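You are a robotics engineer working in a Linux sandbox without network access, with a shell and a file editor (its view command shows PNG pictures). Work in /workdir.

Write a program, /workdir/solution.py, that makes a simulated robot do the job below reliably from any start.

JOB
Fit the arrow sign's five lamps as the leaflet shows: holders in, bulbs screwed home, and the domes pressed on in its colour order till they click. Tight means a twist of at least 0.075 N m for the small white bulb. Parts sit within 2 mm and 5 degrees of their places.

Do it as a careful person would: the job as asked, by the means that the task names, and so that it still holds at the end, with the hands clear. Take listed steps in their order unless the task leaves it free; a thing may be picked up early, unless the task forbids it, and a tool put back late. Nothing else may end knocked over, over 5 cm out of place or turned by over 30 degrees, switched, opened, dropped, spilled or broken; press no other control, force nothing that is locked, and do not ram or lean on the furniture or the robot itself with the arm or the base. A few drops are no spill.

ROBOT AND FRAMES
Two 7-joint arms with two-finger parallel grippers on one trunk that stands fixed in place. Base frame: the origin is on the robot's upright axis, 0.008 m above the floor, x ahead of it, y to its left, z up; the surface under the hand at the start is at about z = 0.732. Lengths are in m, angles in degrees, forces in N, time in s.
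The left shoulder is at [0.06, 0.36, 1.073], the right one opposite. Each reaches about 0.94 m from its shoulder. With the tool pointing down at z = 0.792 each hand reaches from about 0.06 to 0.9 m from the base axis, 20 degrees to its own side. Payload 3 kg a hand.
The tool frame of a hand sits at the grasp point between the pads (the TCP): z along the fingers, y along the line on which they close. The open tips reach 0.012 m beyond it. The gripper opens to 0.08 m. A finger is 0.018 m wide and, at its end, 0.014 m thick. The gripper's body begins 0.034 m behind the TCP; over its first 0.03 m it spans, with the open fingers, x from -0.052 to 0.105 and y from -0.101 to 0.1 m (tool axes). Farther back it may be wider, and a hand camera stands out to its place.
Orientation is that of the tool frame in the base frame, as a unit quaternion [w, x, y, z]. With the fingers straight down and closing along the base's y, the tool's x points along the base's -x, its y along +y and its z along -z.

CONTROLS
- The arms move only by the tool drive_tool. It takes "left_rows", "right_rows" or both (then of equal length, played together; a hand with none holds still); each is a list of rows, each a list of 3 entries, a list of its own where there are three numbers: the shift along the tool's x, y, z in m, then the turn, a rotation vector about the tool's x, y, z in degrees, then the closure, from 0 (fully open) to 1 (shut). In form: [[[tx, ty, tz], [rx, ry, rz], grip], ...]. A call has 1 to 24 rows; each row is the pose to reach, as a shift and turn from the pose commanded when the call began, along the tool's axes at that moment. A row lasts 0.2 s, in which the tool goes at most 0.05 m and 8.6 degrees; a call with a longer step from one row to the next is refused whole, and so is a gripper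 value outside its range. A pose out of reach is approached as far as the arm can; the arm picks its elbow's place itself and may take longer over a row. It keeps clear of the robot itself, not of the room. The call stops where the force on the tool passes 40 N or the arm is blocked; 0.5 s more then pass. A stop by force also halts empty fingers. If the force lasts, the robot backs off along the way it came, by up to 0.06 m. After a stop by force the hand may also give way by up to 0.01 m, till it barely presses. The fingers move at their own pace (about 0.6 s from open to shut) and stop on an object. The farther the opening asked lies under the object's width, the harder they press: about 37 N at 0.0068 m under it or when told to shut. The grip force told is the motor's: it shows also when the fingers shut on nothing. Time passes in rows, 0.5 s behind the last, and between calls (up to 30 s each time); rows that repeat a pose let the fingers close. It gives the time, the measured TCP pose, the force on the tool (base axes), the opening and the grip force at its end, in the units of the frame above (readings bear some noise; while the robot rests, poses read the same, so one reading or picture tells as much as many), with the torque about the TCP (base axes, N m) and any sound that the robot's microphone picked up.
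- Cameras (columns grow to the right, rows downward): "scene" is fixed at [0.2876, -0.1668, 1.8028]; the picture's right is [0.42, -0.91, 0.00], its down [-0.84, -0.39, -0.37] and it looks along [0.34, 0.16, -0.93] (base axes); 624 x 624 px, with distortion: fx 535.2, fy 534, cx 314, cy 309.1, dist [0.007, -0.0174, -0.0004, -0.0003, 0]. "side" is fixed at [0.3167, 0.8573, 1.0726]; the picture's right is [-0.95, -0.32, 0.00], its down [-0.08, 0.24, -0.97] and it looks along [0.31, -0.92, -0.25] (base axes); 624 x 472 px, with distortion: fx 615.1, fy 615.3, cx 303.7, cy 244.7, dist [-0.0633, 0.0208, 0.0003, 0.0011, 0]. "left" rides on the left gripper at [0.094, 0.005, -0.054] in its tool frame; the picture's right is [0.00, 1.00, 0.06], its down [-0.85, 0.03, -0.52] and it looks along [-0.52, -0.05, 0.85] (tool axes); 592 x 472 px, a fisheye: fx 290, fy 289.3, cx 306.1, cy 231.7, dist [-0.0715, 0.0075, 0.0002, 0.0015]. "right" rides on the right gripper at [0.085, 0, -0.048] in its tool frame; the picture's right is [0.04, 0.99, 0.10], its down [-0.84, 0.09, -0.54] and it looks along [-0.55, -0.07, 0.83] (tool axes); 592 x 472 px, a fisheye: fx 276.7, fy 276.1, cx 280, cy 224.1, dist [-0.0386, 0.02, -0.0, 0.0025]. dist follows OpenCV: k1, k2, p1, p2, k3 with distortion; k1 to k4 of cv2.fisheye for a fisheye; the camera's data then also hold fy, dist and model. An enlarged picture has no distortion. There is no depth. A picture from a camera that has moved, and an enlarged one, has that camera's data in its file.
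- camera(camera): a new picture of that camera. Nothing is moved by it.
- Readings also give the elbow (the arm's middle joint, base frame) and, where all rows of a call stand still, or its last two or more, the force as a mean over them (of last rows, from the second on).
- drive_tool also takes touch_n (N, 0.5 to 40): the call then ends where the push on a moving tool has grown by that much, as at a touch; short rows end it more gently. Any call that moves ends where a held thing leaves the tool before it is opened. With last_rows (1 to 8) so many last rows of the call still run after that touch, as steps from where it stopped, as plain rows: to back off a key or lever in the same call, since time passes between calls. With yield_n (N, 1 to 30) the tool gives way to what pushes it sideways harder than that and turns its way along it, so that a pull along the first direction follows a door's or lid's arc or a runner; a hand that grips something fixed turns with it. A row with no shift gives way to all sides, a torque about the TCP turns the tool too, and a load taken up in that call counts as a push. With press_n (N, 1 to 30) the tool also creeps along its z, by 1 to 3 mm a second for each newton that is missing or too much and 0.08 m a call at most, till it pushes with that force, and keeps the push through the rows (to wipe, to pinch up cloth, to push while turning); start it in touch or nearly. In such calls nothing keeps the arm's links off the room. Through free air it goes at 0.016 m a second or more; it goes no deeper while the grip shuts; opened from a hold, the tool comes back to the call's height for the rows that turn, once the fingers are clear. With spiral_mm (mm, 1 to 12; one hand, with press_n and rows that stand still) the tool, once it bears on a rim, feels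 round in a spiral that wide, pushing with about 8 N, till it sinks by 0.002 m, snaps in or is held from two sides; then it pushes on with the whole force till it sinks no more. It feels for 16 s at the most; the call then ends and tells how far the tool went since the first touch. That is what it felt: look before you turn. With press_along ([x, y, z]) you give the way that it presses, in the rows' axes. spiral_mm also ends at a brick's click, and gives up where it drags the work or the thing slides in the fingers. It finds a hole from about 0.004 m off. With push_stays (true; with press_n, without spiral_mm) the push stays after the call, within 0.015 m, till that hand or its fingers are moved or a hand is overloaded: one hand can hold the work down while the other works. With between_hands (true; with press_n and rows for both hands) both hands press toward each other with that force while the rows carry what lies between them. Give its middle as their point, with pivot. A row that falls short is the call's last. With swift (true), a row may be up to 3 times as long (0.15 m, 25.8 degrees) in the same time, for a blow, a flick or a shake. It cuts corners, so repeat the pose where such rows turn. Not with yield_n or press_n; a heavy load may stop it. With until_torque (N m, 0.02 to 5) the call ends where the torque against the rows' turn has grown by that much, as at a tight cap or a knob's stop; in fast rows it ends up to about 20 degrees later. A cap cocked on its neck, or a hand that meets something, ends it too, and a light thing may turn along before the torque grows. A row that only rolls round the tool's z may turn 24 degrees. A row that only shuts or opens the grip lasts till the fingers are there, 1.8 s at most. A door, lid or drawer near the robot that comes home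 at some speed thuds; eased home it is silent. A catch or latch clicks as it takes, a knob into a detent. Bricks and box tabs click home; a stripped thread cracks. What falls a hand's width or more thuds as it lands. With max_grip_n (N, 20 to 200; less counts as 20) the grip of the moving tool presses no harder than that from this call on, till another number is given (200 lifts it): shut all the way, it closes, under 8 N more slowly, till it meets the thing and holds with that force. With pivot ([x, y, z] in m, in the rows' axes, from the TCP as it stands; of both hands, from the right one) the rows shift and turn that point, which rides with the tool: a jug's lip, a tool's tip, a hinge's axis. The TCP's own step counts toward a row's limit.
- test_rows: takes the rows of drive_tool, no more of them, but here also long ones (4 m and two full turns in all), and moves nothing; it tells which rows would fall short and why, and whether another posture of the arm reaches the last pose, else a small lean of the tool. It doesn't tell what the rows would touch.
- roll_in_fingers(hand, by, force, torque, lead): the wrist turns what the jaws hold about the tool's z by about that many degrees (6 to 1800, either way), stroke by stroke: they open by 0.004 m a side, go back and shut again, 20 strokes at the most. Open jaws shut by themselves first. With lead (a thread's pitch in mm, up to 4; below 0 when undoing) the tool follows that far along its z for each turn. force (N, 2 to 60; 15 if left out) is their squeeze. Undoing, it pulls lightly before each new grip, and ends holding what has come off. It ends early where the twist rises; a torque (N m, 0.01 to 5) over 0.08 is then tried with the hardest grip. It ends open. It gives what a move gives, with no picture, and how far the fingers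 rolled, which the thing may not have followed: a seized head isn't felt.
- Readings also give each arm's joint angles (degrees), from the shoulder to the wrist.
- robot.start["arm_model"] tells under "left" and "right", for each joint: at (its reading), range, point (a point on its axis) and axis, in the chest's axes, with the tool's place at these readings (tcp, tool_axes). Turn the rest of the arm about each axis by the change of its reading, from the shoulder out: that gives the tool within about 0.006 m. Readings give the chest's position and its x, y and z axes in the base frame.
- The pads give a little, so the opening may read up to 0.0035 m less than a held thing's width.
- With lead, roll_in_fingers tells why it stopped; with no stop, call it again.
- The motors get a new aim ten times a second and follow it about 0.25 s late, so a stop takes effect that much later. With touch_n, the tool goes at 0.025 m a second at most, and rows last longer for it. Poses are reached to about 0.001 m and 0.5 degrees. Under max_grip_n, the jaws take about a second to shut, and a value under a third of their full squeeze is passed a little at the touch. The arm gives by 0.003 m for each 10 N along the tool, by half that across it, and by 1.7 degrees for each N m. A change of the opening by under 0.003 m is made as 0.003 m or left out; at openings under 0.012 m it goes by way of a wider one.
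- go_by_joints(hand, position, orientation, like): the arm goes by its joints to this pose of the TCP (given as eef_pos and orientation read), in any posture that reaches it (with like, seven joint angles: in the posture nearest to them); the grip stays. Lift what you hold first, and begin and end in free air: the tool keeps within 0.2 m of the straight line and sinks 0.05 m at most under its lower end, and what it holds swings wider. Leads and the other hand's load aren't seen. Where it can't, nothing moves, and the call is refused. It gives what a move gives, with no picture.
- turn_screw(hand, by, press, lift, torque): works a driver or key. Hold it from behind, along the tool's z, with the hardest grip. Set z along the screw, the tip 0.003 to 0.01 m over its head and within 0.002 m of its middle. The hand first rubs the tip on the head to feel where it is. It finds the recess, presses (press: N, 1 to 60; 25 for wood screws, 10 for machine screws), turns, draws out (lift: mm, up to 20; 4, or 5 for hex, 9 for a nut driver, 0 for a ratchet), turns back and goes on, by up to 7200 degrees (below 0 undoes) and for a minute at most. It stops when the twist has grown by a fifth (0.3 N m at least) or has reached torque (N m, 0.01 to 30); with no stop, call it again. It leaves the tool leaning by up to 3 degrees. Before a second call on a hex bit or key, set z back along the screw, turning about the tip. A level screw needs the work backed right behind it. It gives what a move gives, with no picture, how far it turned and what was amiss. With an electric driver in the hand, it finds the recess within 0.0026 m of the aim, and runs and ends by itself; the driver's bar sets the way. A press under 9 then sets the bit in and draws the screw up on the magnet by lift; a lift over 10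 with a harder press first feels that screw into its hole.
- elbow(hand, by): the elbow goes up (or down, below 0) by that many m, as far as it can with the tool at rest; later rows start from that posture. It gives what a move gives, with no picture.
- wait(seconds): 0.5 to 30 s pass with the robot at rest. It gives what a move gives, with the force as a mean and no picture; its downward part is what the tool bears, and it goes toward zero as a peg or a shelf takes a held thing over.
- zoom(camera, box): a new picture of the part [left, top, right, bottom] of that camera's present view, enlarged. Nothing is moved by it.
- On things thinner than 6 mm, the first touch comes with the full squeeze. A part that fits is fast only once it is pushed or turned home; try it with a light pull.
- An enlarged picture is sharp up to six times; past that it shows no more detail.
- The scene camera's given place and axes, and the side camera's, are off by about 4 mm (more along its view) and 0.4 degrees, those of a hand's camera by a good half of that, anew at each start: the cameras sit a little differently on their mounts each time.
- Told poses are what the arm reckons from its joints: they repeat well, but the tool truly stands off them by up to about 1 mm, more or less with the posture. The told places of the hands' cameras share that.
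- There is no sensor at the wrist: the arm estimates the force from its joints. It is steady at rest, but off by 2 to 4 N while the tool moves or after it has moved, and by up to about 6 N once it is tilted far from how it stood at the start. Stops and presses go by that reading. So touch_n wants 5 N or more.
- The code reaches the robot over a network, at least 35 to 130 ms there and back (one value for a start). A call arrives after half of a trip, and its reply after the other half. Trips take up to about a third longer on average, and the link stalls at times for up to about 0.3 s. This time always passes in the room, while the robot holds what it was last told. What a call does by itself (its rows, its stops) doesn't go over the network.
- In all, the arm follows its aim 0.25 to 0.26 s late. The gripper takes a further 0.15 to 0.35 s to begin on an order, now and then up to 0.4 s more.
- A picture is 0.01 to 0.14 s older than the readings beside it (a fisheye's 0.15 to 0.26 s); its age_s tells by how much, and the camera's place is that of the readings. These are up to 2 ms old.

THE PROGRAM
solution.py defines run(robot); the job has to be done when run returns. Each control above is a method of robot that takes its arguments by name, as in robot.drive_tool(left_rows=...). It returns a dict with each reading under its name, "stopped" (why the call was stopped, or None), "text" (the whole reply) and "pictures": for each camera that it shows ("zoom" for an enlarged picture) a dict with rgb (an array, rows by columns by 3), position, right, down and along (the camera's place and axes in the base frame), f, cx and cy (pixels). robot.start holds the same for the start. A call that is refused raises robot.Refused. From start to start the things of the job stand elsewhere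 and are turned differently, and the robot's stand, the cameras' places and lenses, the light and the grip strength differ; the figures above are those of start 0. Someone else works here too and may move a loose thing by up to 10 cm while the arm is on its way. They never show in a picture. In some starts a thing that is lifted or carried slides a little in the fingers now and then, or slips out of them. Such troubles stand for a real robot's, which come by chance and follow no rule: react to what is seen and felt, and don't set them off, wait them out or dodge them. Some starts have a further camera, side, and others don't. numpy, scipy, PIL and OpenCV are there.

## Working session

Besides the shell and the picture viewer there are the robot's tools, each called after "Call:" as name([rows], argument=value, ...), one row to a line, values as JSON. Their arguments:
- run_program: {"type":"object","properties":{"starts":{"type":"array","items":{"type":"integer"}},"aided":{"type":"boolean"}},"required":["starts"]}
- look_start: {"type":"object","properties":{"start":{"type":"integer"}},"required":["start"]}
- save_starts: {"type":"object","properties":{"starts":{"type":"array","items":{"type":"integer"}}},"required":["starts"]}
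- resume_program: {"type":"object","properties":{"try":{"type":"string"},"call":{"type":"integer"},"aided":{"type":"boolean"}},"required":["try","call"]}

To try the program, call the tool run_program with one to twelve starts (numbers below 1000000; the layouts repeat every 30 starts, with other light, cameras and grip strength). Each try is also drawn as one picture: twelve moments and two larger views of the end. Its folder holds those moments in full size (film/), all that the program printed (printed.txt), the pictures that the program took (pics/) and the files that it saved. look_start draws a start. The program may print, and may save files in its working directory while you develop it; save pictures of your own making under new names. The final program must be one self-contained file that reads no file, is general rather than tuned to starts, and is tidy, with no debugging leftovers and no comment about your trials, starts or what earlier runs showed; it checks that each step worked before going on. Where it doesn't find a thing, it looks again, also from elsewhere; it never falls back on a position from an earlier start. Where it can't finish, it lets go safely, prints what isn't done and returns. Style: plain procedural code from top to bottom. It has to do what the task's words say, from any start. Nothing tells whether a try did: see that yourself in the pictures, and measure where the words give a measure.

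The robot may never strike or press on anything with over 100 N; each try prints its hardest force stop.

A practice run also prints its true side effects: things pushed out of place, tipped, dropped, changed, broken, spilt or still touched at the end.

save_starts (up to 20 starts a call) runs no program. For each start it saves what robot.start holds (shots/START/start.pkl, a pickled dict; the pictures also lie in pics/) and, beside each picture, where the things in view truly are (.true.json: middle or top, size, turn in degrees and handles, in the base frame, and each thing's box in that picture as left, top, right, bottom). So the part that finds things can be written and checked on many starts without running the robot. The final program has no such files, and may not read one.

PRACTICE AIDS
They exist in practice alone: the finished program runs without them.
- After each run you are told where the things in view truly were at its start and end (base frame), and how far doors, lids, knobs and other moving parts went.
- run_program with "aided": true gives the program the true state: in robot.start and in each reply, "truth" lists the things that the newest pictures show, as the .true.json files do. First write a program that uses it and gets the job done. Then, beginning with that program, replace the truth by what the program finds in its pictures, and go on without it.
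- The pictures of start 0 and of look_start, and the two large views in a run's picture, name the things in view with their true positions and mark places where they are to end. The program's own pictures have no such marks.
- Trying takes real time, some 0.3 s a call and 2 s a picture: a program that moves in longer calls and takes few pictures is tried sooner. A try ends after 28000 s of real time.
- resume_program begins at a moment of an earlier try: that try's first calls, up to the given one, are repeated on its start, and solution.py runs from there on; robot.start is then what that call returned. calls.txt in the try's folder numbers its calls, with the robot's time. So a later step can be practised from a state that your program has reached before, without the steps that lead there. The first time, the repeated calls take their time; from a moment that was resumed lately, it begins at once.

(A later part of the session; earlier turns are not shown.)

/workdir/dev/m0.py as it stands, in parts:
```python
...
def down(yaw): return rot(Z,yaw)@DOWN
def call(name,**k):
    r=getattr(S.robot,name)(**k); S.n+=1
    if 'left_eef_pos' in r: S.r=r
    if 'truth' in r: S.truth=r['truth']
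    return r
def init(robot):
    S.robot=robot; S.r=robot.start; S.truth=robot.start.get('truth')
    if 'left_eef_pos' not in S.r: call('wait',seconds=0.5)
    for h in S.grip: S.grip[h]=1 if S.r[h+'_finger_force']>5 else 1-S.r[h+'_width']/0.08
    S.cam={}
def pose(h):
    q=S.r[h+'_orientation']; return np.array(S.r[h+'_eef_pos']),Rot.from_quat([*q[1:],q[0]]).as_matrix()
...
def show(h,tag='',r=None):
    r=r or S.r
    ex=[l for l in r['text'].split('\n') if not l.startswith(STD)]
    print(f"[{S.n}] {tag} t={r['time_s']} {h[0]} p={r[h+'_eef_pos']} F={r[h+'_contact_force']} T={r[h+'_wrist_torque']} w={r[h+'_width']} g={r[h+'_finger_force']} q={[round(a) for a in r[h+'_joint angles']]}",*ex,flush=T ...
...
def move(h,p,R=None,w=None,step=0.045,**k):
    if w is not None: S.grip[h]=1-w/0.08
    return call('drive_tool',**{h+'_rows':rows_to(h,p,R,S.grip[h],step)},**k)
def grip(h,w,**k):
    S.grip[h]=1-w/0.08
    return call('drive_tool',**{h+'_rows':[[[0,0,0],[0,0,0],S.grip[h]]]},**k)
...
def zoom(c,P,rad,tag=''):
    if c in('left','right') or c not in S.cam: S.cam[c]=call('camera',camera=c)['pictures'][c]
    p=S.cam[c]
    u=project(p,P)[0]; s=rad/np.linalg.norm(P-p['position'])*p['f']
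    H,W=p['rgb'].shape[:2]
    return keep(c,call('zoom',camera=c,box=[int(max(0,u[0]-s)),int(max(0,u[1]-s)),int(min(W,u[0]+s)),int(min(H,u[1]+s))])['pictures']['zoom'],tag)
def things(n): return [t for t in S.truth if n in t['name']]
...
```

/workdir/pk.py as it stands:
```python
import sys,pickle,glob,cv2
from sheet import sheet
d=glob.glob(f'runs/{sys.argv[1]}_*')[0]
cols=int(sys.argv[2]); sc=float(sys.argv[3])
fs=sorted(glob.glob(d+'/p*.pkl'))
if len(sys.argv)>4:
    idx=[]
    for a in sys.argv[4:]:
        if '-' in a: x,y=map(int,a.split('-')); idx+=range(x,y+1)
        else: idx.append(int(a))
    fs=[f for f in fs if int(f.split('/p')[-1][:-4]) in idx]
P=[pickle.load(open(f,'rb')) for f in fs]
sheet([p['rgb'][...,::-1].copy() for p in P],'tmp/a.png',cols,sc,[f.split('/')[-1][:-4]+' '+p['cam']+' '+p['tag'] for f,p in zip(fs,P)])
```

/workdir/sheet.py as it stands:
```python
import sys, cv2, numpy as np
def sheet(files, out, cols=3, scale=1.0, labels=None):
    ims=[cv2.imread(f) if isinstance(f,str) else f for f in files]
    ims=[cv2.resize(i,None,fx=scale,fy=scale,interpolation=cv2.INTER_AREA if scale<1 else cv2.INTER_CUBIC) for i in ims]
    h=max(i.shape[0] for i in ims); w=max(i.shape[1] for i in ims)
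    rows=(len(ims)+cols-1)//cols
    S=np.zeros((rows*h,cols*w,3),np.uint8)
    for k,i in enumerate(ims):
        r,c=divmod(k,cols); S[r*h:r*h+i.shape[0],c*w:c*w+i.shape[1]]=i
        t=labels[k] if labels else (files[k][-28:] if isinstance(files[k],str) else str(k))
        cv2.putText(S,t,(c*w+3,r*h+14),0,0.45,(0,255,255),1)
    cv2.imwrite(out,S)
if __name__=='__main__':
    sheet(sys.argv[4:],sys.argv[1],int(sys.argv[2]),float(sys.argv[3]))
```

Call:
resume_program(try="007_start0", call=35, aided=true)

```text
start 0: the program ran to its end; ended at 88 s after 62 calls; force stops 0; side effects: arrow bulb is still touched; picture: runs/008_start0/film.png
truly, at the start (base frame, m): black lamp holder middle [0.614, 0.281, 0.757], turned 161.0 degrees; black lamp holder middle [0.513, 0.173, 0.757], turned 106.0 degrees; black lamp holder middle [0.654, 0.263, 0.757], turned 21.0 degrees; black lamp holder middle [0.785, 0.23, 0.757], turned 162.0 degrees; black lamp holder middle [0.754, 0.051, 0.757], turned -13.0 degrees; small white bulb middle [0.721, 0.29, 0.752], turned 54.0 degrees; yellow lamp dome middle [0.729, -0.19, 0.769], turned 23.0 degrees; small white bulb middle [0.65, 0.379, 0.743], turned 101.0 degrees; red lamp dome middle [0.765, -0.015, 0.769], turned 168.0 degrees; small white bulb middle [0.802, 0.023, 0.752], turned -83.0 degrees; blue lamp dome middle [0.5, -0.349, 0.769], turned -36.0 degrees; small white bulb middle [0.713, -0.104, 0.752], turned -96.0 degrees; yellow lamp dome middle [0.632, -0.436, 0.769], turned -12.0 degrees; small white bulb middle [0.768, -0.105, 0.752], turned -2.0 degrees; green lamp dome middle [0.715, -0.435, 0.769], turned -36.0 degrees; arrow sign body middle [0.58, -0.07, 0.756], turned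 -93.0 degrees
truly, at the end (base frame, m): black lamp holder middle [0.615, 0.281, 0.757], turned 161.0 degrees; black lamp holder middle [0.589, 0.103, 0.769], turned 87.0 degrees; black lamp holder middle [0.654, 0.263, 0.757], turned 21.0 degrees; black lamp holder middle [0.785, 0.23, 0.757], turned 162.0 degrees; black lamp holder middle [0.754, 0.051, 0.757], turned -13.0 degrees; small white bulb middle [0.721, 0.29, 0.752], turned 54.0 degrees; yellow lamp dome middle [0.729, -0.19, 0.769], turned 23.0 degrees; small white bulb middle [0.589, 0.103, 0.796], turned 77.0 degrees; red lamp dome middle [0.765, -0.015, 0.769], turned 168.0 degrees; small white bulb middle [0.802, 0.023, 0.752], turned -83.0 degrees; blue lamp dome middle [0.5, -0.349, 0.769], turned -36.0 degrees; small white bulb middle [0.713, -0.104, 0.752], turned -96.0 degrees; yellow lamp dome middle [0.632, -0.436, 0.769], turned -12.0 degrees; small white bulb middle [0.768, -0.105, 0.752], turned -2.0 degrees; green lamp dome middle [0.715, -0.435, 0.769], turned -36.0 degrees; arrow sign body middle [0.58, -0.07, 0.756], turned -93.0 degrees
 -0.7] [-0.4  0.2 -0.7] [ 0.    0.11 -0.  ] [-0.2, 0.3, 1.1]
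[-0.001, 0, 0] [-0.4  0.8 -0.7] [-0.4  0.7 -0.7] [ 0.    0.11 -0.  ] [-0.1, 0.4, 0.3]
[0, 0.03, 0] [ 0.   0.2 -0.5] [-0.2  0.4 -0.5] [ 0.11 -0.    0.11] [0.3, -0.3, 0.1]
[0, -0.0005, 0] [-0.6 -0.1 -0.9] [-0.5  0.  -0.9] [ 0.    0.11 -0.  ] [0.9, -0.5, -0.1]
[0, -0.0005, 0] [-0.5  0.5 -0.9] [-0.5  0.5 -0.9] [ 0.    0.11 -0.  ] [0.9, -0.6, 0.0]
[0, 0, -0.02] [ 0.1  0.9 -0.8] [-0.7 -0.1 -0.6] [ 0.    0.11 -0.  ] [0.5, -0.2, 0.2]
[0, 0, 0] [-0.8 -0.1 -0.6] [-0.8 -0.1 -0.6] [ 0.    0.11 -0.  ] [0.4, -0.3, 0.2]
[0, 0, 0.001] [-0.5  0.  -0.7] [-0.5  0.  -0.9] [ 0.    0.11 -0.  ] [0.3, 0.1, 1.1]
[-0.03, -0.03, 0] [-0.1 -0.1 -0.4] [-0.6 -0.1 -0.4] [-0.11  0.23 -0.  ] [-1.1, 0.9, 0.7]
[0, 0, 0] [-0.6 -0.1 -0.4] [-0.6 -0.1 -0.4] [ 0.    0.11 -0.  ] [-1.1, 1.0, 0.7]
[29]  t=62.4 l p=[0.6666, 0.3826, 0.8464] F=[0.1, -1.3, 0.3] T=[0.03, -0.17, -0.18] w=0.0349 g=0.0 q=[-34, 33, 32, 114, -27, 40, -154]
[31] at t=64.5 l p=[0.6671, 0.3822, 0.7453] F=[-3.8, 0.7, 8.8] T=[-0.42, 0.0, -0.23] w=0.0349 g=0.0 q=[-28, 45, 25, 110, -34, 32, -148]
[32] grip t=66.1 l p=[0.667, 0.3822, 0.7452] F=[-0.3, 0.9, 1.2] T=[-0.11, -0.08, -0.15] w=0.0118 g=28.7 q=[-28, 45, 25, 110, -34, 32, -149]
[33] up t=67.4 l p=[0.6661, 0.3827, 0.8964] F=[0.0, -0.3, -0.3] T=[0.0, -0.14, -0.16] w=0.0115 g=29.1 q=[-36, 28, 36, 114, -23, 45, -156]
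[36] A t=70.4 l p=[0.47, -0.0007, 0.9003] F=[1.1, 1.6, 1.5] T=[0.09, 0.21, -0.13] w=0.0115 g=28.7 q=[-33, 35, 72, 139, 52, 7, -112]
[43] B t=75.9 r p=[0.4693, -0.0218, 0.9178] F=[0.4, 0.4, -0.3] T=[0.24, 0.15, 0.19] w=0.0399 g=0.1 q=[66, 10, -33, 137, 86, 41, -128]
[44] B grip t=77.6 r p=[0.4699, -0.0219, 0.9178] F=[1.2, 1.1, -0.3] T=[0.33, 0.05, 0.21] w=0.0206 g=17.5 q=[66, 10, -33, 138, 87, 41, -129]
[44]  t=77.6 l p=[0.4699, -0.0007, 0.9002] F=[-0.3, -0.2, 1.7] T=[0.25, 0.12, -0.25] w=0.0115 g=29.2 q=[-33, 35, 72, 139, 52, 7, -112]
[57] over t=85.4 r p=[0.5897, 0.1024, 0.8216] F=[-1.1, -0.1, -1.9] T=[0.01, -0.11, 0.11] w=0.0206 g=17.5 q=[74, 56, -42, 87, 43, 55, -41]
[58] touch t=87.8 r p=[0.589, 0.1022, 0.8069] F=[-1.3, -1.1, 1.1] T=[0.18, -0.19, 0.28] w=0.0206 g=17.4 q=[74, 57, -41, 86, 44, 54, -41] stopped in row 9 (right hand): the force on the tool changed by as much as was asked; the commanded pose now lies on the row's line, as far along as the tool got
{'name': 'small white bulb', 'centre': [0.589, 0.103, 0.796], 'size': [0.022, 0.022, 0.042], 'yaw': 77.0, 'tilt': 1, 'foot_top_z': [0.775, 0.817]}
```

```bash
cd /workdir; head -16 runs/008*/printed.txt; python3 pk.py 008 3 0.8
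```

```text
[0, 0, 0] [-0.2 -0.1 -1.2] [-0.2 -0.1 -1.1] [ 0.    0.11 -0.  ] [-0.2, -0.1, -0.1]
[0.03, 0, 0] [-0.3  0.4 -0.5] [-0.3  0.2 -0.8] [0. 0. 0.] [-0.3, 0.8, 0.1]
[0, 0, 0] [-0.3  0.2 -0.8] [-0.3  0.2 -0.8] [ 0.    0.11 -0.  ] [-0.1, 0.7, 0.1]
[0.001, 0, 0] [-0.5 -0.2 -0.5] [-0.5 -0.1 -0.5] [ 0.    0.11 -0.  ] [0.7, 1.6, 1.4]
[-0.001, 0, 0] [-0.5  0.2 -0.7] [-0.4  0.2 -0.7] [ 0.    0.11 -0.  ] [-0.2, 0.3, 1.1]
[-0.001, 0, 0] [-0.4  0.8 -0.7] [-0.4  0.7 -0.7] [ 0.    0.11 -0.  ] [-0.1, 0.4, 0.3]
[0, 0.03, 0] [ 0.   0.2 -0.5] [-0.2  0.4 -0.5] [ 0.11 -0.    0.11] [0.3, -0.3, 0.1]
[0, -0.0005, 0] [-0.6 -0.1 -0.9] [-0.5  0.  -0.9] [ 0.    0.11 -0.  ] [0.9, -0.5, -0.1]
[0, -0.0005, 0] [-0.5  0.5 -0.9] [-0.5  0.5 -0.9] [ 0.    0.11 -0.  ] [0.9, -0.6, 0.0]
[0, 0, -0.02] [ 0.1  0.9 -0.8] [-0.7 -0.1 -0.6] [ 0.    0.11 -0.  ] [0.5, -0.2, 0.2]
[0, 0, 0] [-0.8 -0.1 -0.6] [-0.8 -0.1 -0.6] [ 0.    0.11 -0.  ] [0.4, -0.3, 0.2]
[0, 0, 0.001] [-0.5  0.  -0.7] [-0.5  0.  -0.9] [ 0.    0.11 -0.  ] [0.3, 0.1, 1.1]
[-0.03, -0.03, 0] [-0.1 -0.1 -0.4] [-0.6 -0.1 -0.4] [-0.11  0.23 -0.  ] [-1.1, 0.9, 0.7]
[0, 0, 0] [-0.6 -0.1 -0.4] [-0.6 -0.1 -0.4] [ 0.    0.11 -0.  ] [-1.1, 1.0, 0.7]
[29]  t=62.4 l p=[0.6666, 0.3826, 0.8464] F=[0.1, -1.3, 0.3] T=[0.03, -0.17, -0.18] w=0.0349 g=0.0 q=[-34, 33, 32, 114, -27, 40, -154]
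[31] at t=64.5 l p=[0.6671, 0.3822, 0.7453] F=[-3.8, 0.7, 8.8] T=[-0.42, 0.0, -0.23] w=0.0349 g=0.0 q=[-28, 45, 25, 110, -34, 32, -148]
```

View /workdir/tmp/a.png

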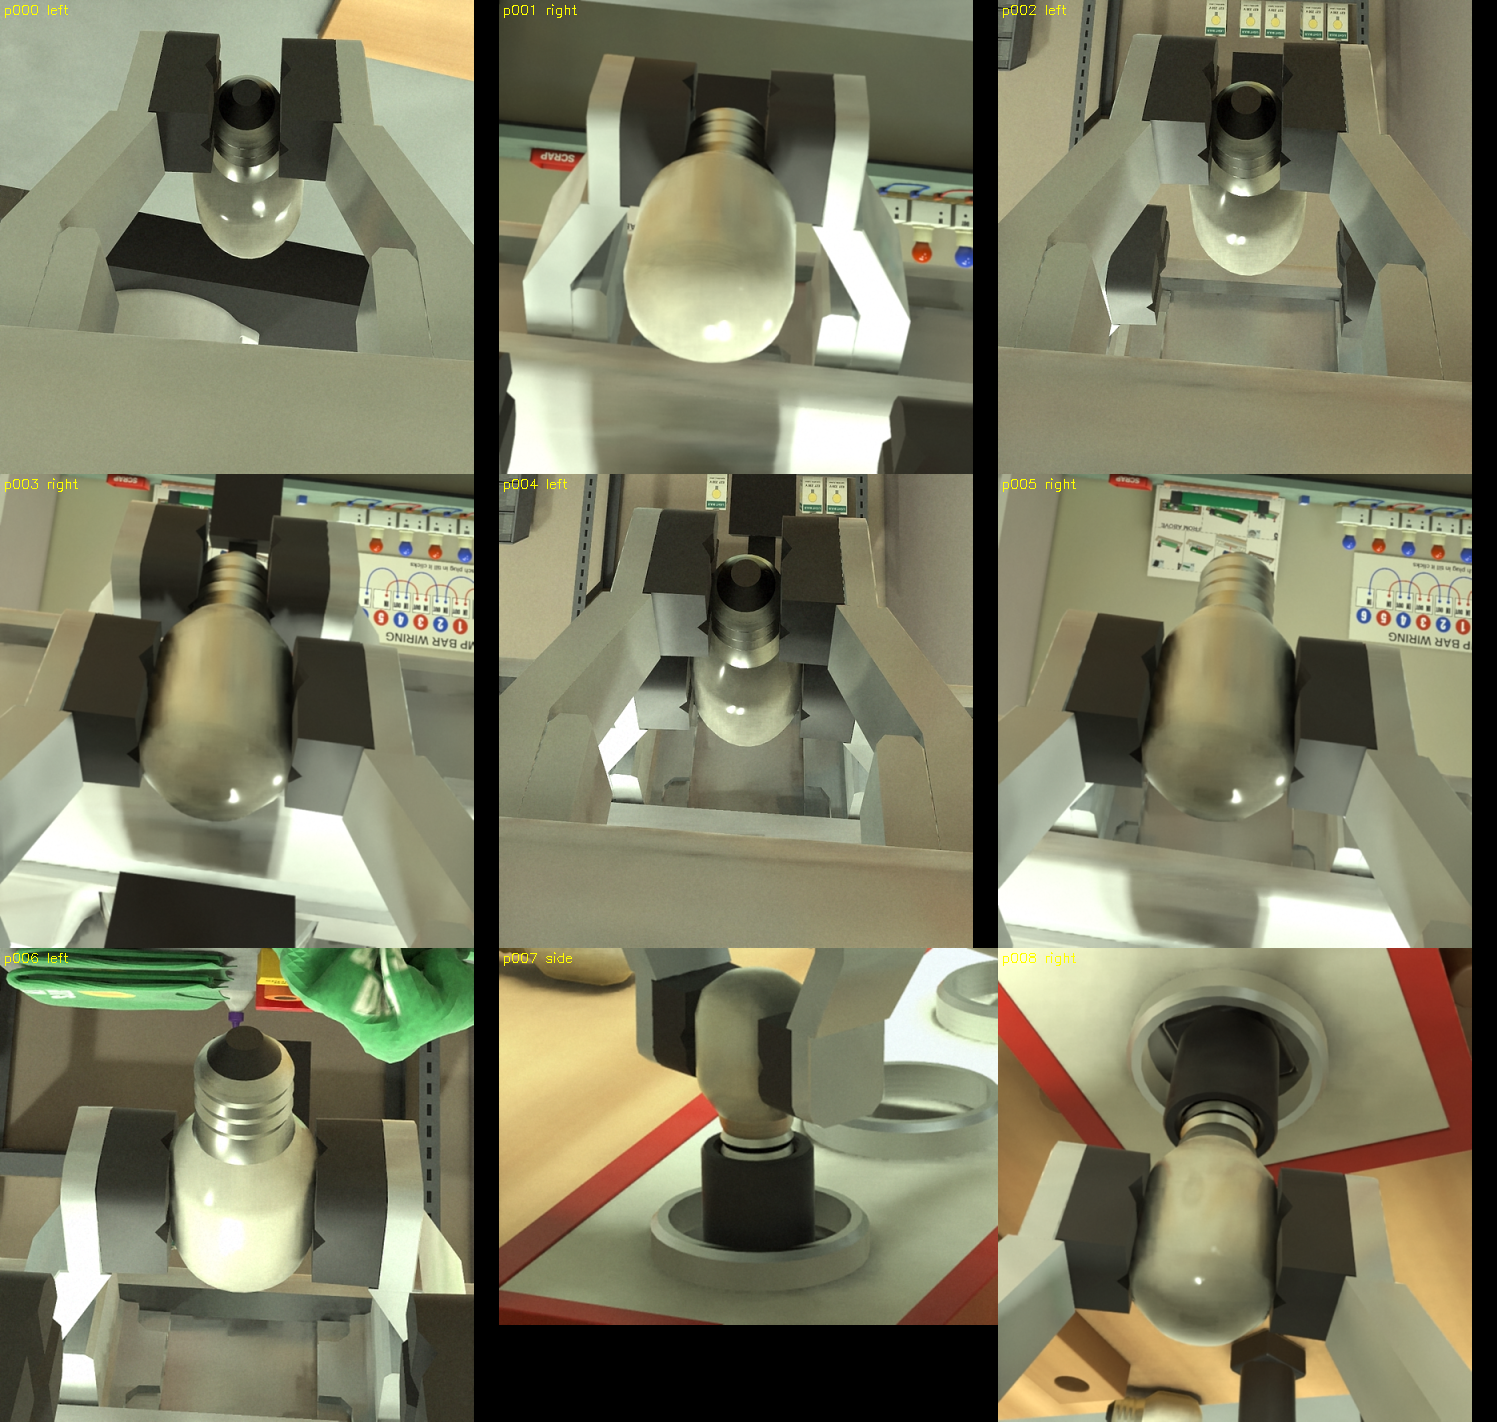

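```bash
cd /workdir; tail -3 runs/008*/calls.txt; cat > dev/e4.py <<'E'
def run(robot):
    init(robot)
    h='right'
    def tr(n='bulb',i=1):
        call('camera',camera='side'); print(things(n)[i]['centre'],things(n)[i]['yaw'],things(n)[i]['tilt'],things('holder')[1]['centre'],things('holder')[1]['yaw'])
    for k in range(5):
        call('roll_in_fingers',hand=h,by=240,force=15,torque=0.1,lead=2.8); show(h,'roll'); tr()
    zoom('side',np.array([0.589,0.103,0.785]),0.035)
    grip(h,0.035)
    move(h,pose(h)[0]+[0,0,0.08],w=0.065)
    zoom('right',np.array([0.589,0.103,0.785]),0.035)
    G=np.array([0.729,-0.19,0.741+0.034])
    move(h,G+[0,0,0.1],down(0)); move(h,G,down(0)); grip(h,0,max_grip_n=25); show(h,'dome')
    move(h,G+[0,0,0.11],down(0))
    zoom(h,pose(h)[0]-[0,0,0.008],0.045)
    G=np.array([0.5885,0.1028,0.7635+0.034])
    move(h,G+[0,0,0.08],down(0)); move(h,G+[0,0,0.015],down(0),step=0.005,touch_n=6); show(h,'low')
    move(h,G-[0,0,0.002],down(0),step=0.001,touch_n=6); show(h,'touch'); tr('yellow',0)
    call('drive_tool',right_rows=[[[0,0,0],[0,0,0],1]]*8,press_n=28,spiral_mm=3); show(h,'press'); tr('yellow',0)
    zoom('side',np.array([0.589,0.103,0.785]),0.045)
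    grip(h,0.06); move(h,G+[0,0,0.06],down(0)); tr('yellow',0)
    zoom('right',np.array([0.589,0.103,0.785]),0.045)
E
cat dev/m0.py dev/e4.py > solution.py
```

```text
95 87.9 s zoom
96 88.0 s camera
97 88.0 s zoom
```

Call:
resume_program(try="008_start0", call=93, aided=true)

```text
start 0: the program ran to its end; ended at 208 s after 34 calls; force stops 0; side effects: none; picture: runs/009_start0/film.png
truly, at the start (base frame, m): black lamp holder middle [0.614, 0.281, 0.757], turned 161.0 degrees; black lamp holder middle [0.513, 0.173, 0.757], turned 106.0 degrees; black lamp holder middle [0.654, 0.263, 0.757], turned 21.0 degrees; black lamp holder middle [0.785, 0.23, 0.757], turned 162.0 degrees; black lamp holder middle [0.754, 0.051, 0.757], turned -13.0 degrees; small white bulb middle [0.721, 0.29, 0.752], turned 54.0 degrees; yellow lamp dome middle [0.729, -0.19, 0.769], turned 23.0 degrees; small white bulb middle [0.65, 0.379, 0.743], turned 101.0 degrees; red lamp dome middle [0.765, -0.015, 0.769], turned 168.0 degrees; small white bulb middle [0.802, 0.023, 0.752], turned -83.0 degrees; blue lamp dome middle [0.5, -0.349, 0.769], turned -36.0 degrees; small white bulb middle [0.713, -0.104, 0.752], turned -96.0 degrees; yellow lamp dome middle [0.632, -0.436, 0.769], turned -12.0 degrees; small white bulb middle [0.768, -0.105, 0.752], turned -2.0 degrees; green lamp dome middle [0.715, -0.435, 0.769], turned -36.0 degrees; arrow sign body middle [0.58, -0.07, 0.756], turned -93.0 degrees
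truly, at the end (base frame, m): black lamp holder middle [0.614, 0.281, 0.757], turned 161.0 degrees; black lamp holder middle [0.59, 0.101, 0.768], turned 86.0 degrees; black lamp holder middle [0.654, 0.263, 0.757], turned 21.0 degrees; black lamp holder middle [0.785, 0.23, 0.757], turned 162.0 degrees; black lamp holder middle [0.754, 0.051, 0.757], turned -13.0 degrees; small white bulb middle [0.72, 0.29, 0.752], turned 54.0 degrees; yellow lamp dome middle [0.59, 0.1, 0.791], turned 18.0 degrees; small white bulb middle [0.59, 0.101, 0.791], turned -162.0 degrees; red lamp dome middle [0.765, -0.015, 0.769], turned 168.0 degrees; small white bulb middle [0.802, 0.023, 0.752], turned -83.0 degrees; blue lamp dome middle [0.5, -0.349, 0.769], turned -36.0 degrees; small white bulb middle [0.713, -0.104, 0.752], turned -96.0 degrees; yellow lamp dome middle [0.632, -0.436, 0.769], turned -12.0 degrees; small white bulb middle [0.768, -0.105, 0.752], turned -2.0 degrees; green lamp dome middle [0.715, -0.435, 0.769], turned -36.0 degrees; arrow sign body middle [0.58, -0.072, 0.756], turned -93.0 degrees
[1] roll t=106.3 r p=[0.5885, 0.1032, 0.8051] F=[-1.9, -0.7, -1.1] T=[0.25, -0.09, 0.06] w=0.0325 g=0.1 q=[62, 50, -25, 88, 25, 48, 28] fingers rolled: 240.0 strokes: 3
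[0.589, 0.102, 0.794] -164.0 0 [0.589, 0.102, 0.768] 87.0
[3] roll t=125.4 r p=[0.5891, 0.1019, 0.8041] F=[-0.6, -0.4, -1.1] T=[0.03, 0.08, -0.03] w=0.0325 g=0.1 q=[58, 49, -20, 88, 21, 46, 90] fingers rolled: 240.0 strokes: 2
[0.59, 0.102, 0.792] -44.0 0 [0.59, 0.102, 0.768] 87.0
[5] roll t=149.4 r p=[0.5893, 0.1016, 0.8035] F=[-0.6, -0.6, -0.3] T=[0.16, 0.07, 0.12] w=0.0325 g=0.1 q=[36, 47, 6, 88, -6, 45, -18] fingers rolled: 109.0 strokes: 3 stopped: the twist at the wrist rose to the torque asked for
[0.59, 0.102, 0.791] -162.0 0 [0.59, 0.102, 0.768] 86.0
[7] roll t=161.4 r p=[0.5896, 0.1017, 0.8036] F=[-1.5, 0.6, -1.6] T=[0.05, -0.12, -0.04] w=0.0328 g=0.1 q=[37, 47, 5, 88, -5, 45, -11] fingers rolled: 2.0 strokes: 2 stopped: the twist at the wrist rose to the torque asked for
[0.59, 0.102, 0.791] -162.0 0 [0.59, 0.102, 0.768] 86.0
[9] roll t=173.7 r p=[0.5895, 0.102, 0.8036] F=[0.2, 0.3, -0.4] T=[0.14, 0.15, 0.03] w=0.033 g=0.1 q=[38, 47, 4, 88, -3, 45, -5] fingers rolled: 2.0 strokes: 2 stopped: the twist at the wrist rose to the torque asked for
[0.59, 0.102, 0.791] -162.0 0 [0.59, 0.102, 0.768] 86.0
[19] dome t=181.7 r p=[0.7294, -0.1899, 0.7752] F=[0.8, -0.2, -2.4] T=[0.02, 0.17, 0.12] w=0.0462 g=22.2 q=[20, 49, -6, 91, 7, 41, 10]
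[24] low t=188.3 r p=[0.5889, 0.1033, 0.8131] F=[-0.5, -0.7, 0.7] T=[-0.1, -0.13, 0.21] w=0.0462 g=21.6 q=[44, 46, -4, 89, 3, 45, 39]
[25] touch t=192.6 r p=[0.5886, 0.1022, 0.7985] F=[0.4, 0.0, 1.7] T=[-0.09, 0.21, 0.26] w=0.0462 g=21.0 q=[44, 48, -3, 89, 4, 44, 39] stopped in row 18 (right hand): the force on the tool changed by as much as was asked; the commanded pose now lies on the row's line, as far along as the tool got
[0.589, 0.103, 0.793] 22.0 2 [0.59, 0.102, 0.768] 86.0
[27] press t=205.2 r p=[0.5903, 0.0999, 0.7926] F=[-1.0, -1.5, 1.3] T=[0.21, -0.03, 0.19] w=0.0458 g=19.9 q=[43, 48, -2, 90, 4, 41, 38] the right tool went since the first touch: [0.0017, -0.0023, -0.0055] heard: snap stopped in row 8 (right hand): it sank and bears again, or is held from two sides; the commanded pose is now the measured one
[0.59, 0.1, 0.791] 18.0 0 [0.59, 0.101, 0.768] 86.0
[0.59, 0.1, 0.791] 18.0 0 [0.59, 0.101, 0.768] 86.0
```

```bash
cd /workdir; python3 pk.py 009 3 0.7
```

```text
(no output)
```

View /workdir/tmp/a.png

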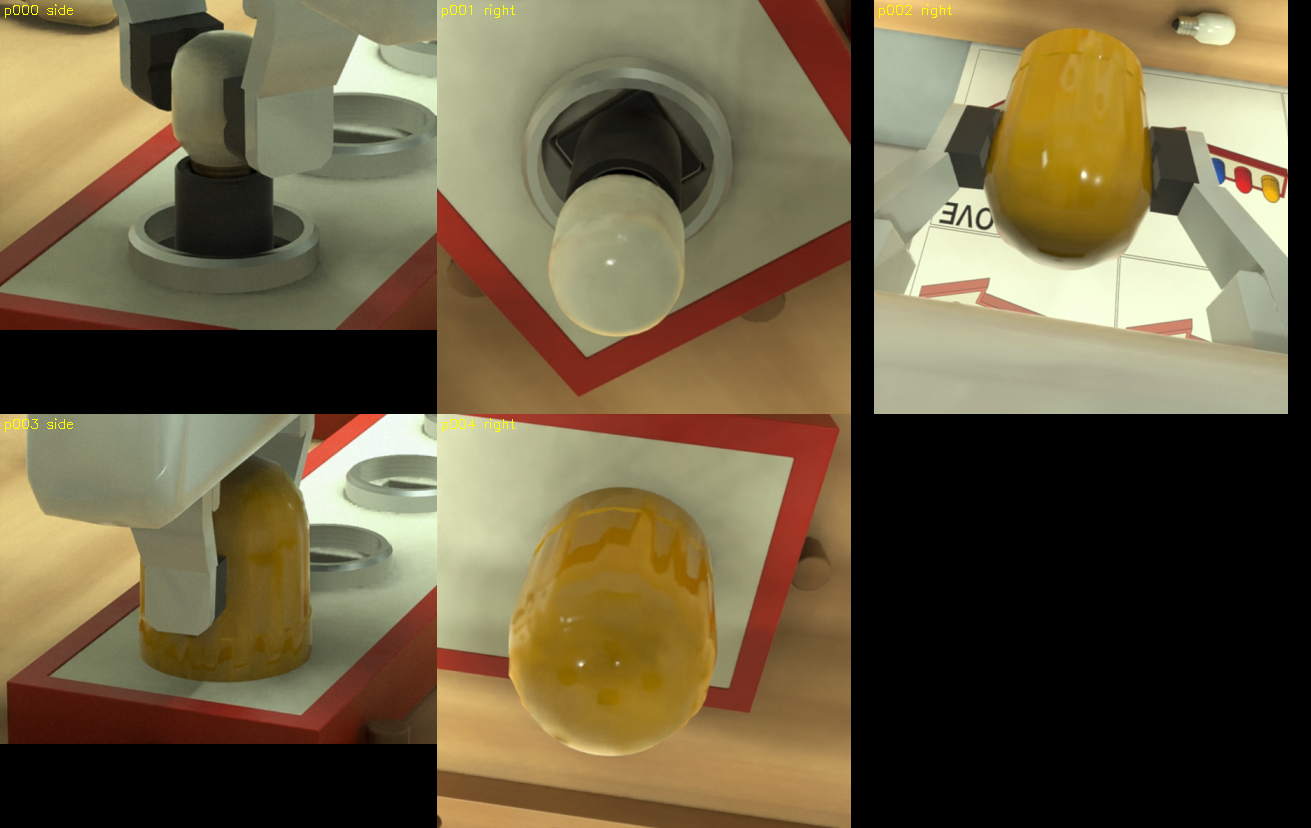

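```bash
cd /workdir; mkdir -p src; cat > src/a_head.py <<'E'
"""Fit the arrow sign's five lamps: holders in, bulbs screwed home, domes pressed on.

Poses are 4 x 4 matrices in the base frame; lengths are in m and angles in degrees.
A part's own frame has its origin at its foot and z along its axis, upward when fitted.
"""
import cv2
import numpy as np
from scipy.spatial.transform import Rotation

HANDS = ("left", "right")
SIDE = {"left": 1, "right": -1}
OTHER = {"left": "right", "right": "left"}
X, Y, Z = np.eye(3)
MM = 0.001

# What is known of the robot (last reply, commanded poses, cameras) and of the bench.
rig = {}
bench = {}


# ---------------------------------------------------------------- geometry

def unit(v):
    return np.asarray(v, float) / np.linalg.norm(v, axis=-1, keepdims=True)


def shift(v):
    pose = np.eye(4)
    pose[:3, 3] = v
    return pose


def turn(degrees):
    """The pose that turns by a rotation vector."""
    pose = np.eye(4)
    pose[:3, :3] = cv2.Rodrigues(np.radians(np.asarray(degrees, float)))[0]
    return pose


def inverse(pose):
    return np.linalg.inv(pose)


def apply(pose, points):
    return np.asarray(points, float) @ pose[:3, :3].T + pose[:3, 3]


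def turn_of(pose):
    return Rotation.from_matrix(pose[:3, :3]).as_rotvec(degrees=True)


def angle_between(a, b):
    return np.degrees(np.arccos(np.clip(unit(a) @ unit(b), -1, 1)))


def swing(a, b):
    """The smallest rotation vector that takes direction a to direction b."""
    axis = np.cross(a, b)
    return angle_between(a, b) * (unit(axis) if np.linalg.norm(axis) > 1e-9 else X)


def bearing(v):
    return np.degrees(np.arctan2(v[1], v[0]))


def wrap(angle, middle=0.0, period=360.0):
    return middle + (angle - middle + period / 2) % period - period / 2


def tool_pose(place, yaw, lean=(0, 0, 0)):
    """Fingers down, turned by yaw about the vertical, then leant by a rotation vector."""
    return shift(place) @ turn(lean) @ turn(Z * yaw) @ np.diag([-1.0, 1, -1, 1])


def yaw_and_lean(pose):
    lean = swing(-Z, pose[:3, 2])
    return bearing(-(turn(-lean) @ pose)[:3, 0]), lean


E
cat > src/c_motion.py <<'E'
# ---------------------------------------------------------------- arms

def call(control, **arguments):
    """Use a control of the robot and keep its readings."""
    reply = getattr(rig["robot"], control)(**arguments)
    if "left_eef_pos" in reply:
        rig["reply"] = reply
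    return reply


def measured(hand):
    w, x, y, z = rig["reply"][hand + "_orientation"]
    pose = shift(rig["reply"][hand + "_eef_pos"])
    pose[:3, :3] = Rotation.from_quat([x, y, z, w]).as_matrix()
    return pose


def opening(hand):
    return rig["reply"][hand + "_width"]


def set_up(robot):
    rig.clear()
    bench.clear()
    rig.update(robot=robot, reply=robot.start, aim={}, closure={}, shoulder={}, lens={}, mount={},
               mount_error={}, held={})
    for hand in HANDS:
        picture = robot.start["pictures"][hand]
        rig["aim"][hand] = measured(hand)
        rig["closure"][hand] = float(np.clip(1 - opening(hand) / FULL_OPENING, 0, 1))
        rig["shoulder"][hand] = np.add(robot.start["chest position"],
                                       robot.start["arm_model"][hand]["point"][0])
        rig["lens"][hand] = picture
        rig["mount"][hand] = inverse(measured(hand)) @ told_pose(picture)
        rig["mount_error"][hand] = np.eye(4)
        rig["held"][hand] = None


def middle_yaw(hand, place):
    """The yaw at which the last joint is in the middle of its range."""
    return bearing(place - rig["shoulder"][hand]) - 45 * SIDE[hand]


def stretch(hand, pose):
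    """How far the wrist is from the shoulder at this pose of the tool."""
    axis = pose[:3, 2]
    line = pose[:3, 3] - WRIST_BEHIND * axis - rig["shoulder"][hand]
    return np.linalg.norm(line - WRIST_ASIDE * unit(line - (line @ axis) * axis))


def reaches(hand, pose, spare=0.0):
    yaw = wrap(yaw_and_lean(pose)[0] - middle_yaw(hand, pose[:3, 3]))
    return abs(yaw) < YAW_RANGE and 0.27 < stretch(hand, pose) < ARM_LENGTH - spare


def way(hand, goals, step):
    """Poses a row apart through the goals, turning the way that the last joint allows."""
    place = rig["aim"][hand][:3, 3]
    yaw, lean = yaw_and_lean(rig["aim"][hand])
    last_joint = rig["reply"][hand + "_joint angles"][6]
    yaw = wrap(yaw, middle_yaw(hand, place) + SIDE[hand] * (last_joint + 45))
    here, poses = np.r_[place, yaw, lean], []
    for goal in goals:
        yaw, lean = yaw_and_lean(goal)
        there = np.r_[goal[:3, 3], wrap(yaw, middle_yaw(hand, goal[:3, 3])), lean]
        if abs(wrap(yaw - here[3])) < 15 and np.linalg.norm(there[:2] - here[:2]) < 0.05:
            there[3] = wrap(yaw, here[3])
        change = there - here
        turning = abs(change[3]) + np.linalg.norm(change[4:])
        count = int(np.ceil(max(np.linalg.norm(change[:3]) / step, turning / 8, 1)))
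        for k in range(1, count + 1):
            between = here + change * k / count
            poses.append(tool_pose(between[:3], between[3], between[4:]))
        here = there
    return poses


def drive(hand, poses, **options):
    """Play poses as rows. Returns why the hand stopped early, or None."""
    for first in range(0, len(poses), 21):
        steps = [inverse(rig["aim"][hand]) @ pose for pose in poses[first:first + 21]]
        rows = [[s[:3, 3].tolist(), turn_of(s).tolist(), rig["closure"][hand]] for s in steps]
        reply = call("drive_tool", **{hand + "_rows": rows}, **options)
        aim = rig["aim"][hand] @ steps[-1]
        stopped = reply["stopped"] or ("out of reach" if "out of reach" in reply["text"] else None)
        error = inverse(aim) @ measured(hand)
        if stopped or "press_n" in options or "yield_n" in options or np.linalg.norm(error[:3, 3]) > 8 * MM:
            aim = measured(hand)
        elif np.linalg.norm(steps[-1][:3, 3]) > 15 * MM and "touch_n" not in options:
            aim = aim @ shift(0.3 * error[:3, 3]) @ turn(0.3 * turn_of(error))
        rig["aim"][hand] = aim
        if stopped:
            return stopped
    return None


def move(hand, *goals, step=0.04, **options):
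    """Go through the goals in straight lines and come to rest at the last."""
    poses = way(hand, goals, step)
    return drive(hand, poses + poses[-1:], **options)


def set_jaws(hand, width, force=20):
    rig["closure"][hand] = float(np.clip(1 - width / FULL_OPENING, 0, 1))
    call("drive_tool", **{hand + "_rows": [[[0, 0, 0], [0, 0, 0], rig["closure"][hand]]]}, max_grip_n=force)


E
cat > src/d_camera.py <<'E'
# ---------------------------------------------------------------- cameras

def told_pose(picture):
    pose = shift(picture["position"])
    pose[:3, :3] = Rotation.from_matrix(np.c_[picture["right"], picture["down"], picture["along"]]).as_matrix()
    return pose


def make_view(hand, picture):
    return dict(picture, hand=hand, told=told_pose(picture), tool=measured(hand), opening=opening(hand))


def eye(view):
    """The camera's pose, with the error of its mount taken out."""
    return view["told"] @ rig["mount_error"][view["hand"]]


def through_lens(lens, points):
    """Pixels of points given in the camera's frame."""
    if lens.get("model") == "fisheye":
        aside = np.maximum(np.hypot(points[..., 0], points[..., 1]), 1e-9)
        angle = np.arctan2(aside, points[..., 2])
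        bent = angle * (1 + sum(k * angle ** (2 * n + 2) for n, k in enumerate(lens["dist"])))
        flat = points[..., :2] * (bent / aside)[..., None]
    else:
        flat = points[..., :2] / np.maximum(points[..., 2:], 1e-3)
    return flat * [lens["f"], lens.get("fy", lens["f"])] + [lens["cx"], lens["cy"]]


def project(view, points):
    return through_lens(view, apply(inverse(eye(view)), points))


def ray(view, pixels):
    flat = (np.asarray(pixels, float) - [view["cx"], view["cy"]]) / view["f"]
    return unit(np.concatenate([flat, np.ones_like(flat[..., :1])], axis=-1) @ eye(view)[:3, :3].T)


def on_level(view, pixels, height):
    origin, along = eye(view)[:3, 3], ray(view, pixels)
    return origin + along * (height - origin[2]) / along[..., 2:]


def in_picture(view, pixels, border=0):
    rows, columns = view["rgb"].shape[:2]
    return np.all((pixels >= border) & (pixels <= np.array([columns, rows]) - 1 - border), axis=-1)


def sample(image, pixels):
    pixels = np.asarray(pixels, np.float32)
    return cv2.remap(image, pixels[..., 0], pixels[..., 1], cv2.INTER_LINEAR, borderMode=cv2.BORDER_REPLICATE)


def look(hand, middle, radius):
    """An enlarged picture, from the hand's camera, of a ball round a point."""
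    lens = rig["lens"][hand]
    seen = apply(inverse(measured(hand) @ rig["mount"][hand]), middle)
    size = np.array(lens["rgb"].shape[1::-1])
    pixel = np.clip(through_lens(lens, seen), 0, size)
    half = max(lens["f"] * np.arctan(radius / np.linalg.norm(seen)), 40)
    box = np.r_[np.maximum(pixel - half, 0), np.minimum(pixel + half, size)]
    return make_view(hand, call("zoom", camera=hand, box=[int(b) for b in box])["pictures"]["zoom"])


E
cat > dev/log.py <<'E'
import pickle, time, sys
_mv = make_view
_n = [0, 0]
def make_view(hand, picture):
    v = _mv(hand, picture)
    f = sys._getframe(1); names = []
    while f is not None and f.f_code.co_name != 'run' and len(names) < 3:
        if f.f_code.co_name not in ('look', 'wrapped'): names.append(f.f_code.co_name)
        f = f.f_back
    v['id'] = _n[0]
    pickle.dump(dict(v, rgb=cv2.imencode('.png', v['rgb'])[1], cam=hand, tag='<'.join(names), truth=rig.get('truth'), call=_n[1], err=dict(rig['mount_error'])), open(f'p{_n[0]:03d}.pkl', 'wb'))
    _n[0] += 1
    return v
_call = call
def call(control, **a):
    r = _call(control, **a); _n[1] += 1
    if 'truth' in r: rig['truth'] = r['truth']
    if 'left_eef_pos' in r:
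        h = a.get('hand') or ('left' if 'left_rows' in a else 'right')
        ex = [l for l in r['text'].split('\n') if not l.startswith(('time_s', 'left_', 'right_', 'chest', 'left joints allow', 'right joints allow'))]
        o = {k: (np.round(v, 2).tolist() if not isinstance(v, str) else v) for k, v in a.items() if not k.endswith('rows') and k != 'hand'}
        with open('moves.txt', 'a') as f:
            print(f"[{_n[1]}] t={r['time_s']} {h[0]} {o or ''} p={r[h+'_eef_pos']} F={r[h+'_contact_force']} w={r[h+'_width']} g={r[h+'_finger_force']} q={[round(a) for a in r[h+'_joint angles']]}", *ex, file=f)
    return r
E
cat > dev/c1.py <<'E'
FULL_OPENING=0.08; WRIST_BEHIND=0.207; WRIST_ASIDE=0.088; ARM_LENGTH=0.716; YAW_RANGE=150
def run(robot):
    set_up(robot); t0=time.time()
    pickle.dump(robot.start,open('start.pk','wb'))
    sg=[t for t in robot.start['truth'] if 'sign' in t['name']]
    ys=sg[0]['centre'][1] if sg else np.mean([t['centre'][1] for t in robot.start['truth'] if 'shirt' not in t['name']])-0.03
    for h in HANDS: move(h,tool_pose([0.4,SIDE[h]*0.5,1.05],0))
    for h in HANDS:
        for w in (0.03,0.08):
            set_jaws(h,w); call('wait',seconds=0.5)
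            look(h,apply(measured(h),[0,0,0.003]),w/2+0.018)
        for x,tx,dys in ((0.42,0.49,(0.4,0.24,0.08)),(0.65,0.76,(0.08,0.24,0.4))):
            for dy in dys:
                y=ys+SIDE[h]*dy
                T=tool_pose([x+0.09,y,1.05],0)
                while not reaches(h,T,0.01): T=shift([-0.01,0,0])@T
                move(h,T)
                look(h,[tx,y,0.75],0.19)
                if dy==0.08 or dy==0.4: make_view(h,call('camera',camera=h)['pictures'][h])
                if dy==0.08 and x>0.6:
                    move(h,tool_pose([0.72,y,1.08],0,[0,-25,0]))
                    look(h,[0.97,ys,0.84],0.24)
        move(h,tool_pose([0.4,SIDE[h]*0.5,1.05],0))
    print(time.time()-t0)
E
cat src/a_head.py src/c_motion.py src/d_camera.py dev/log.py dev/c1.py > solution.py
sed -i "s/sheet(\[p\['rgb'\]\[/sheet([(p['rgb'] if p['rgb'].ndim==3 else cv2.imdecode(p['rgb'],1))[/" pk.py; df -h . | tail -1
```

```text
/dev/vda        252G  1.6G   80G   2% /
```

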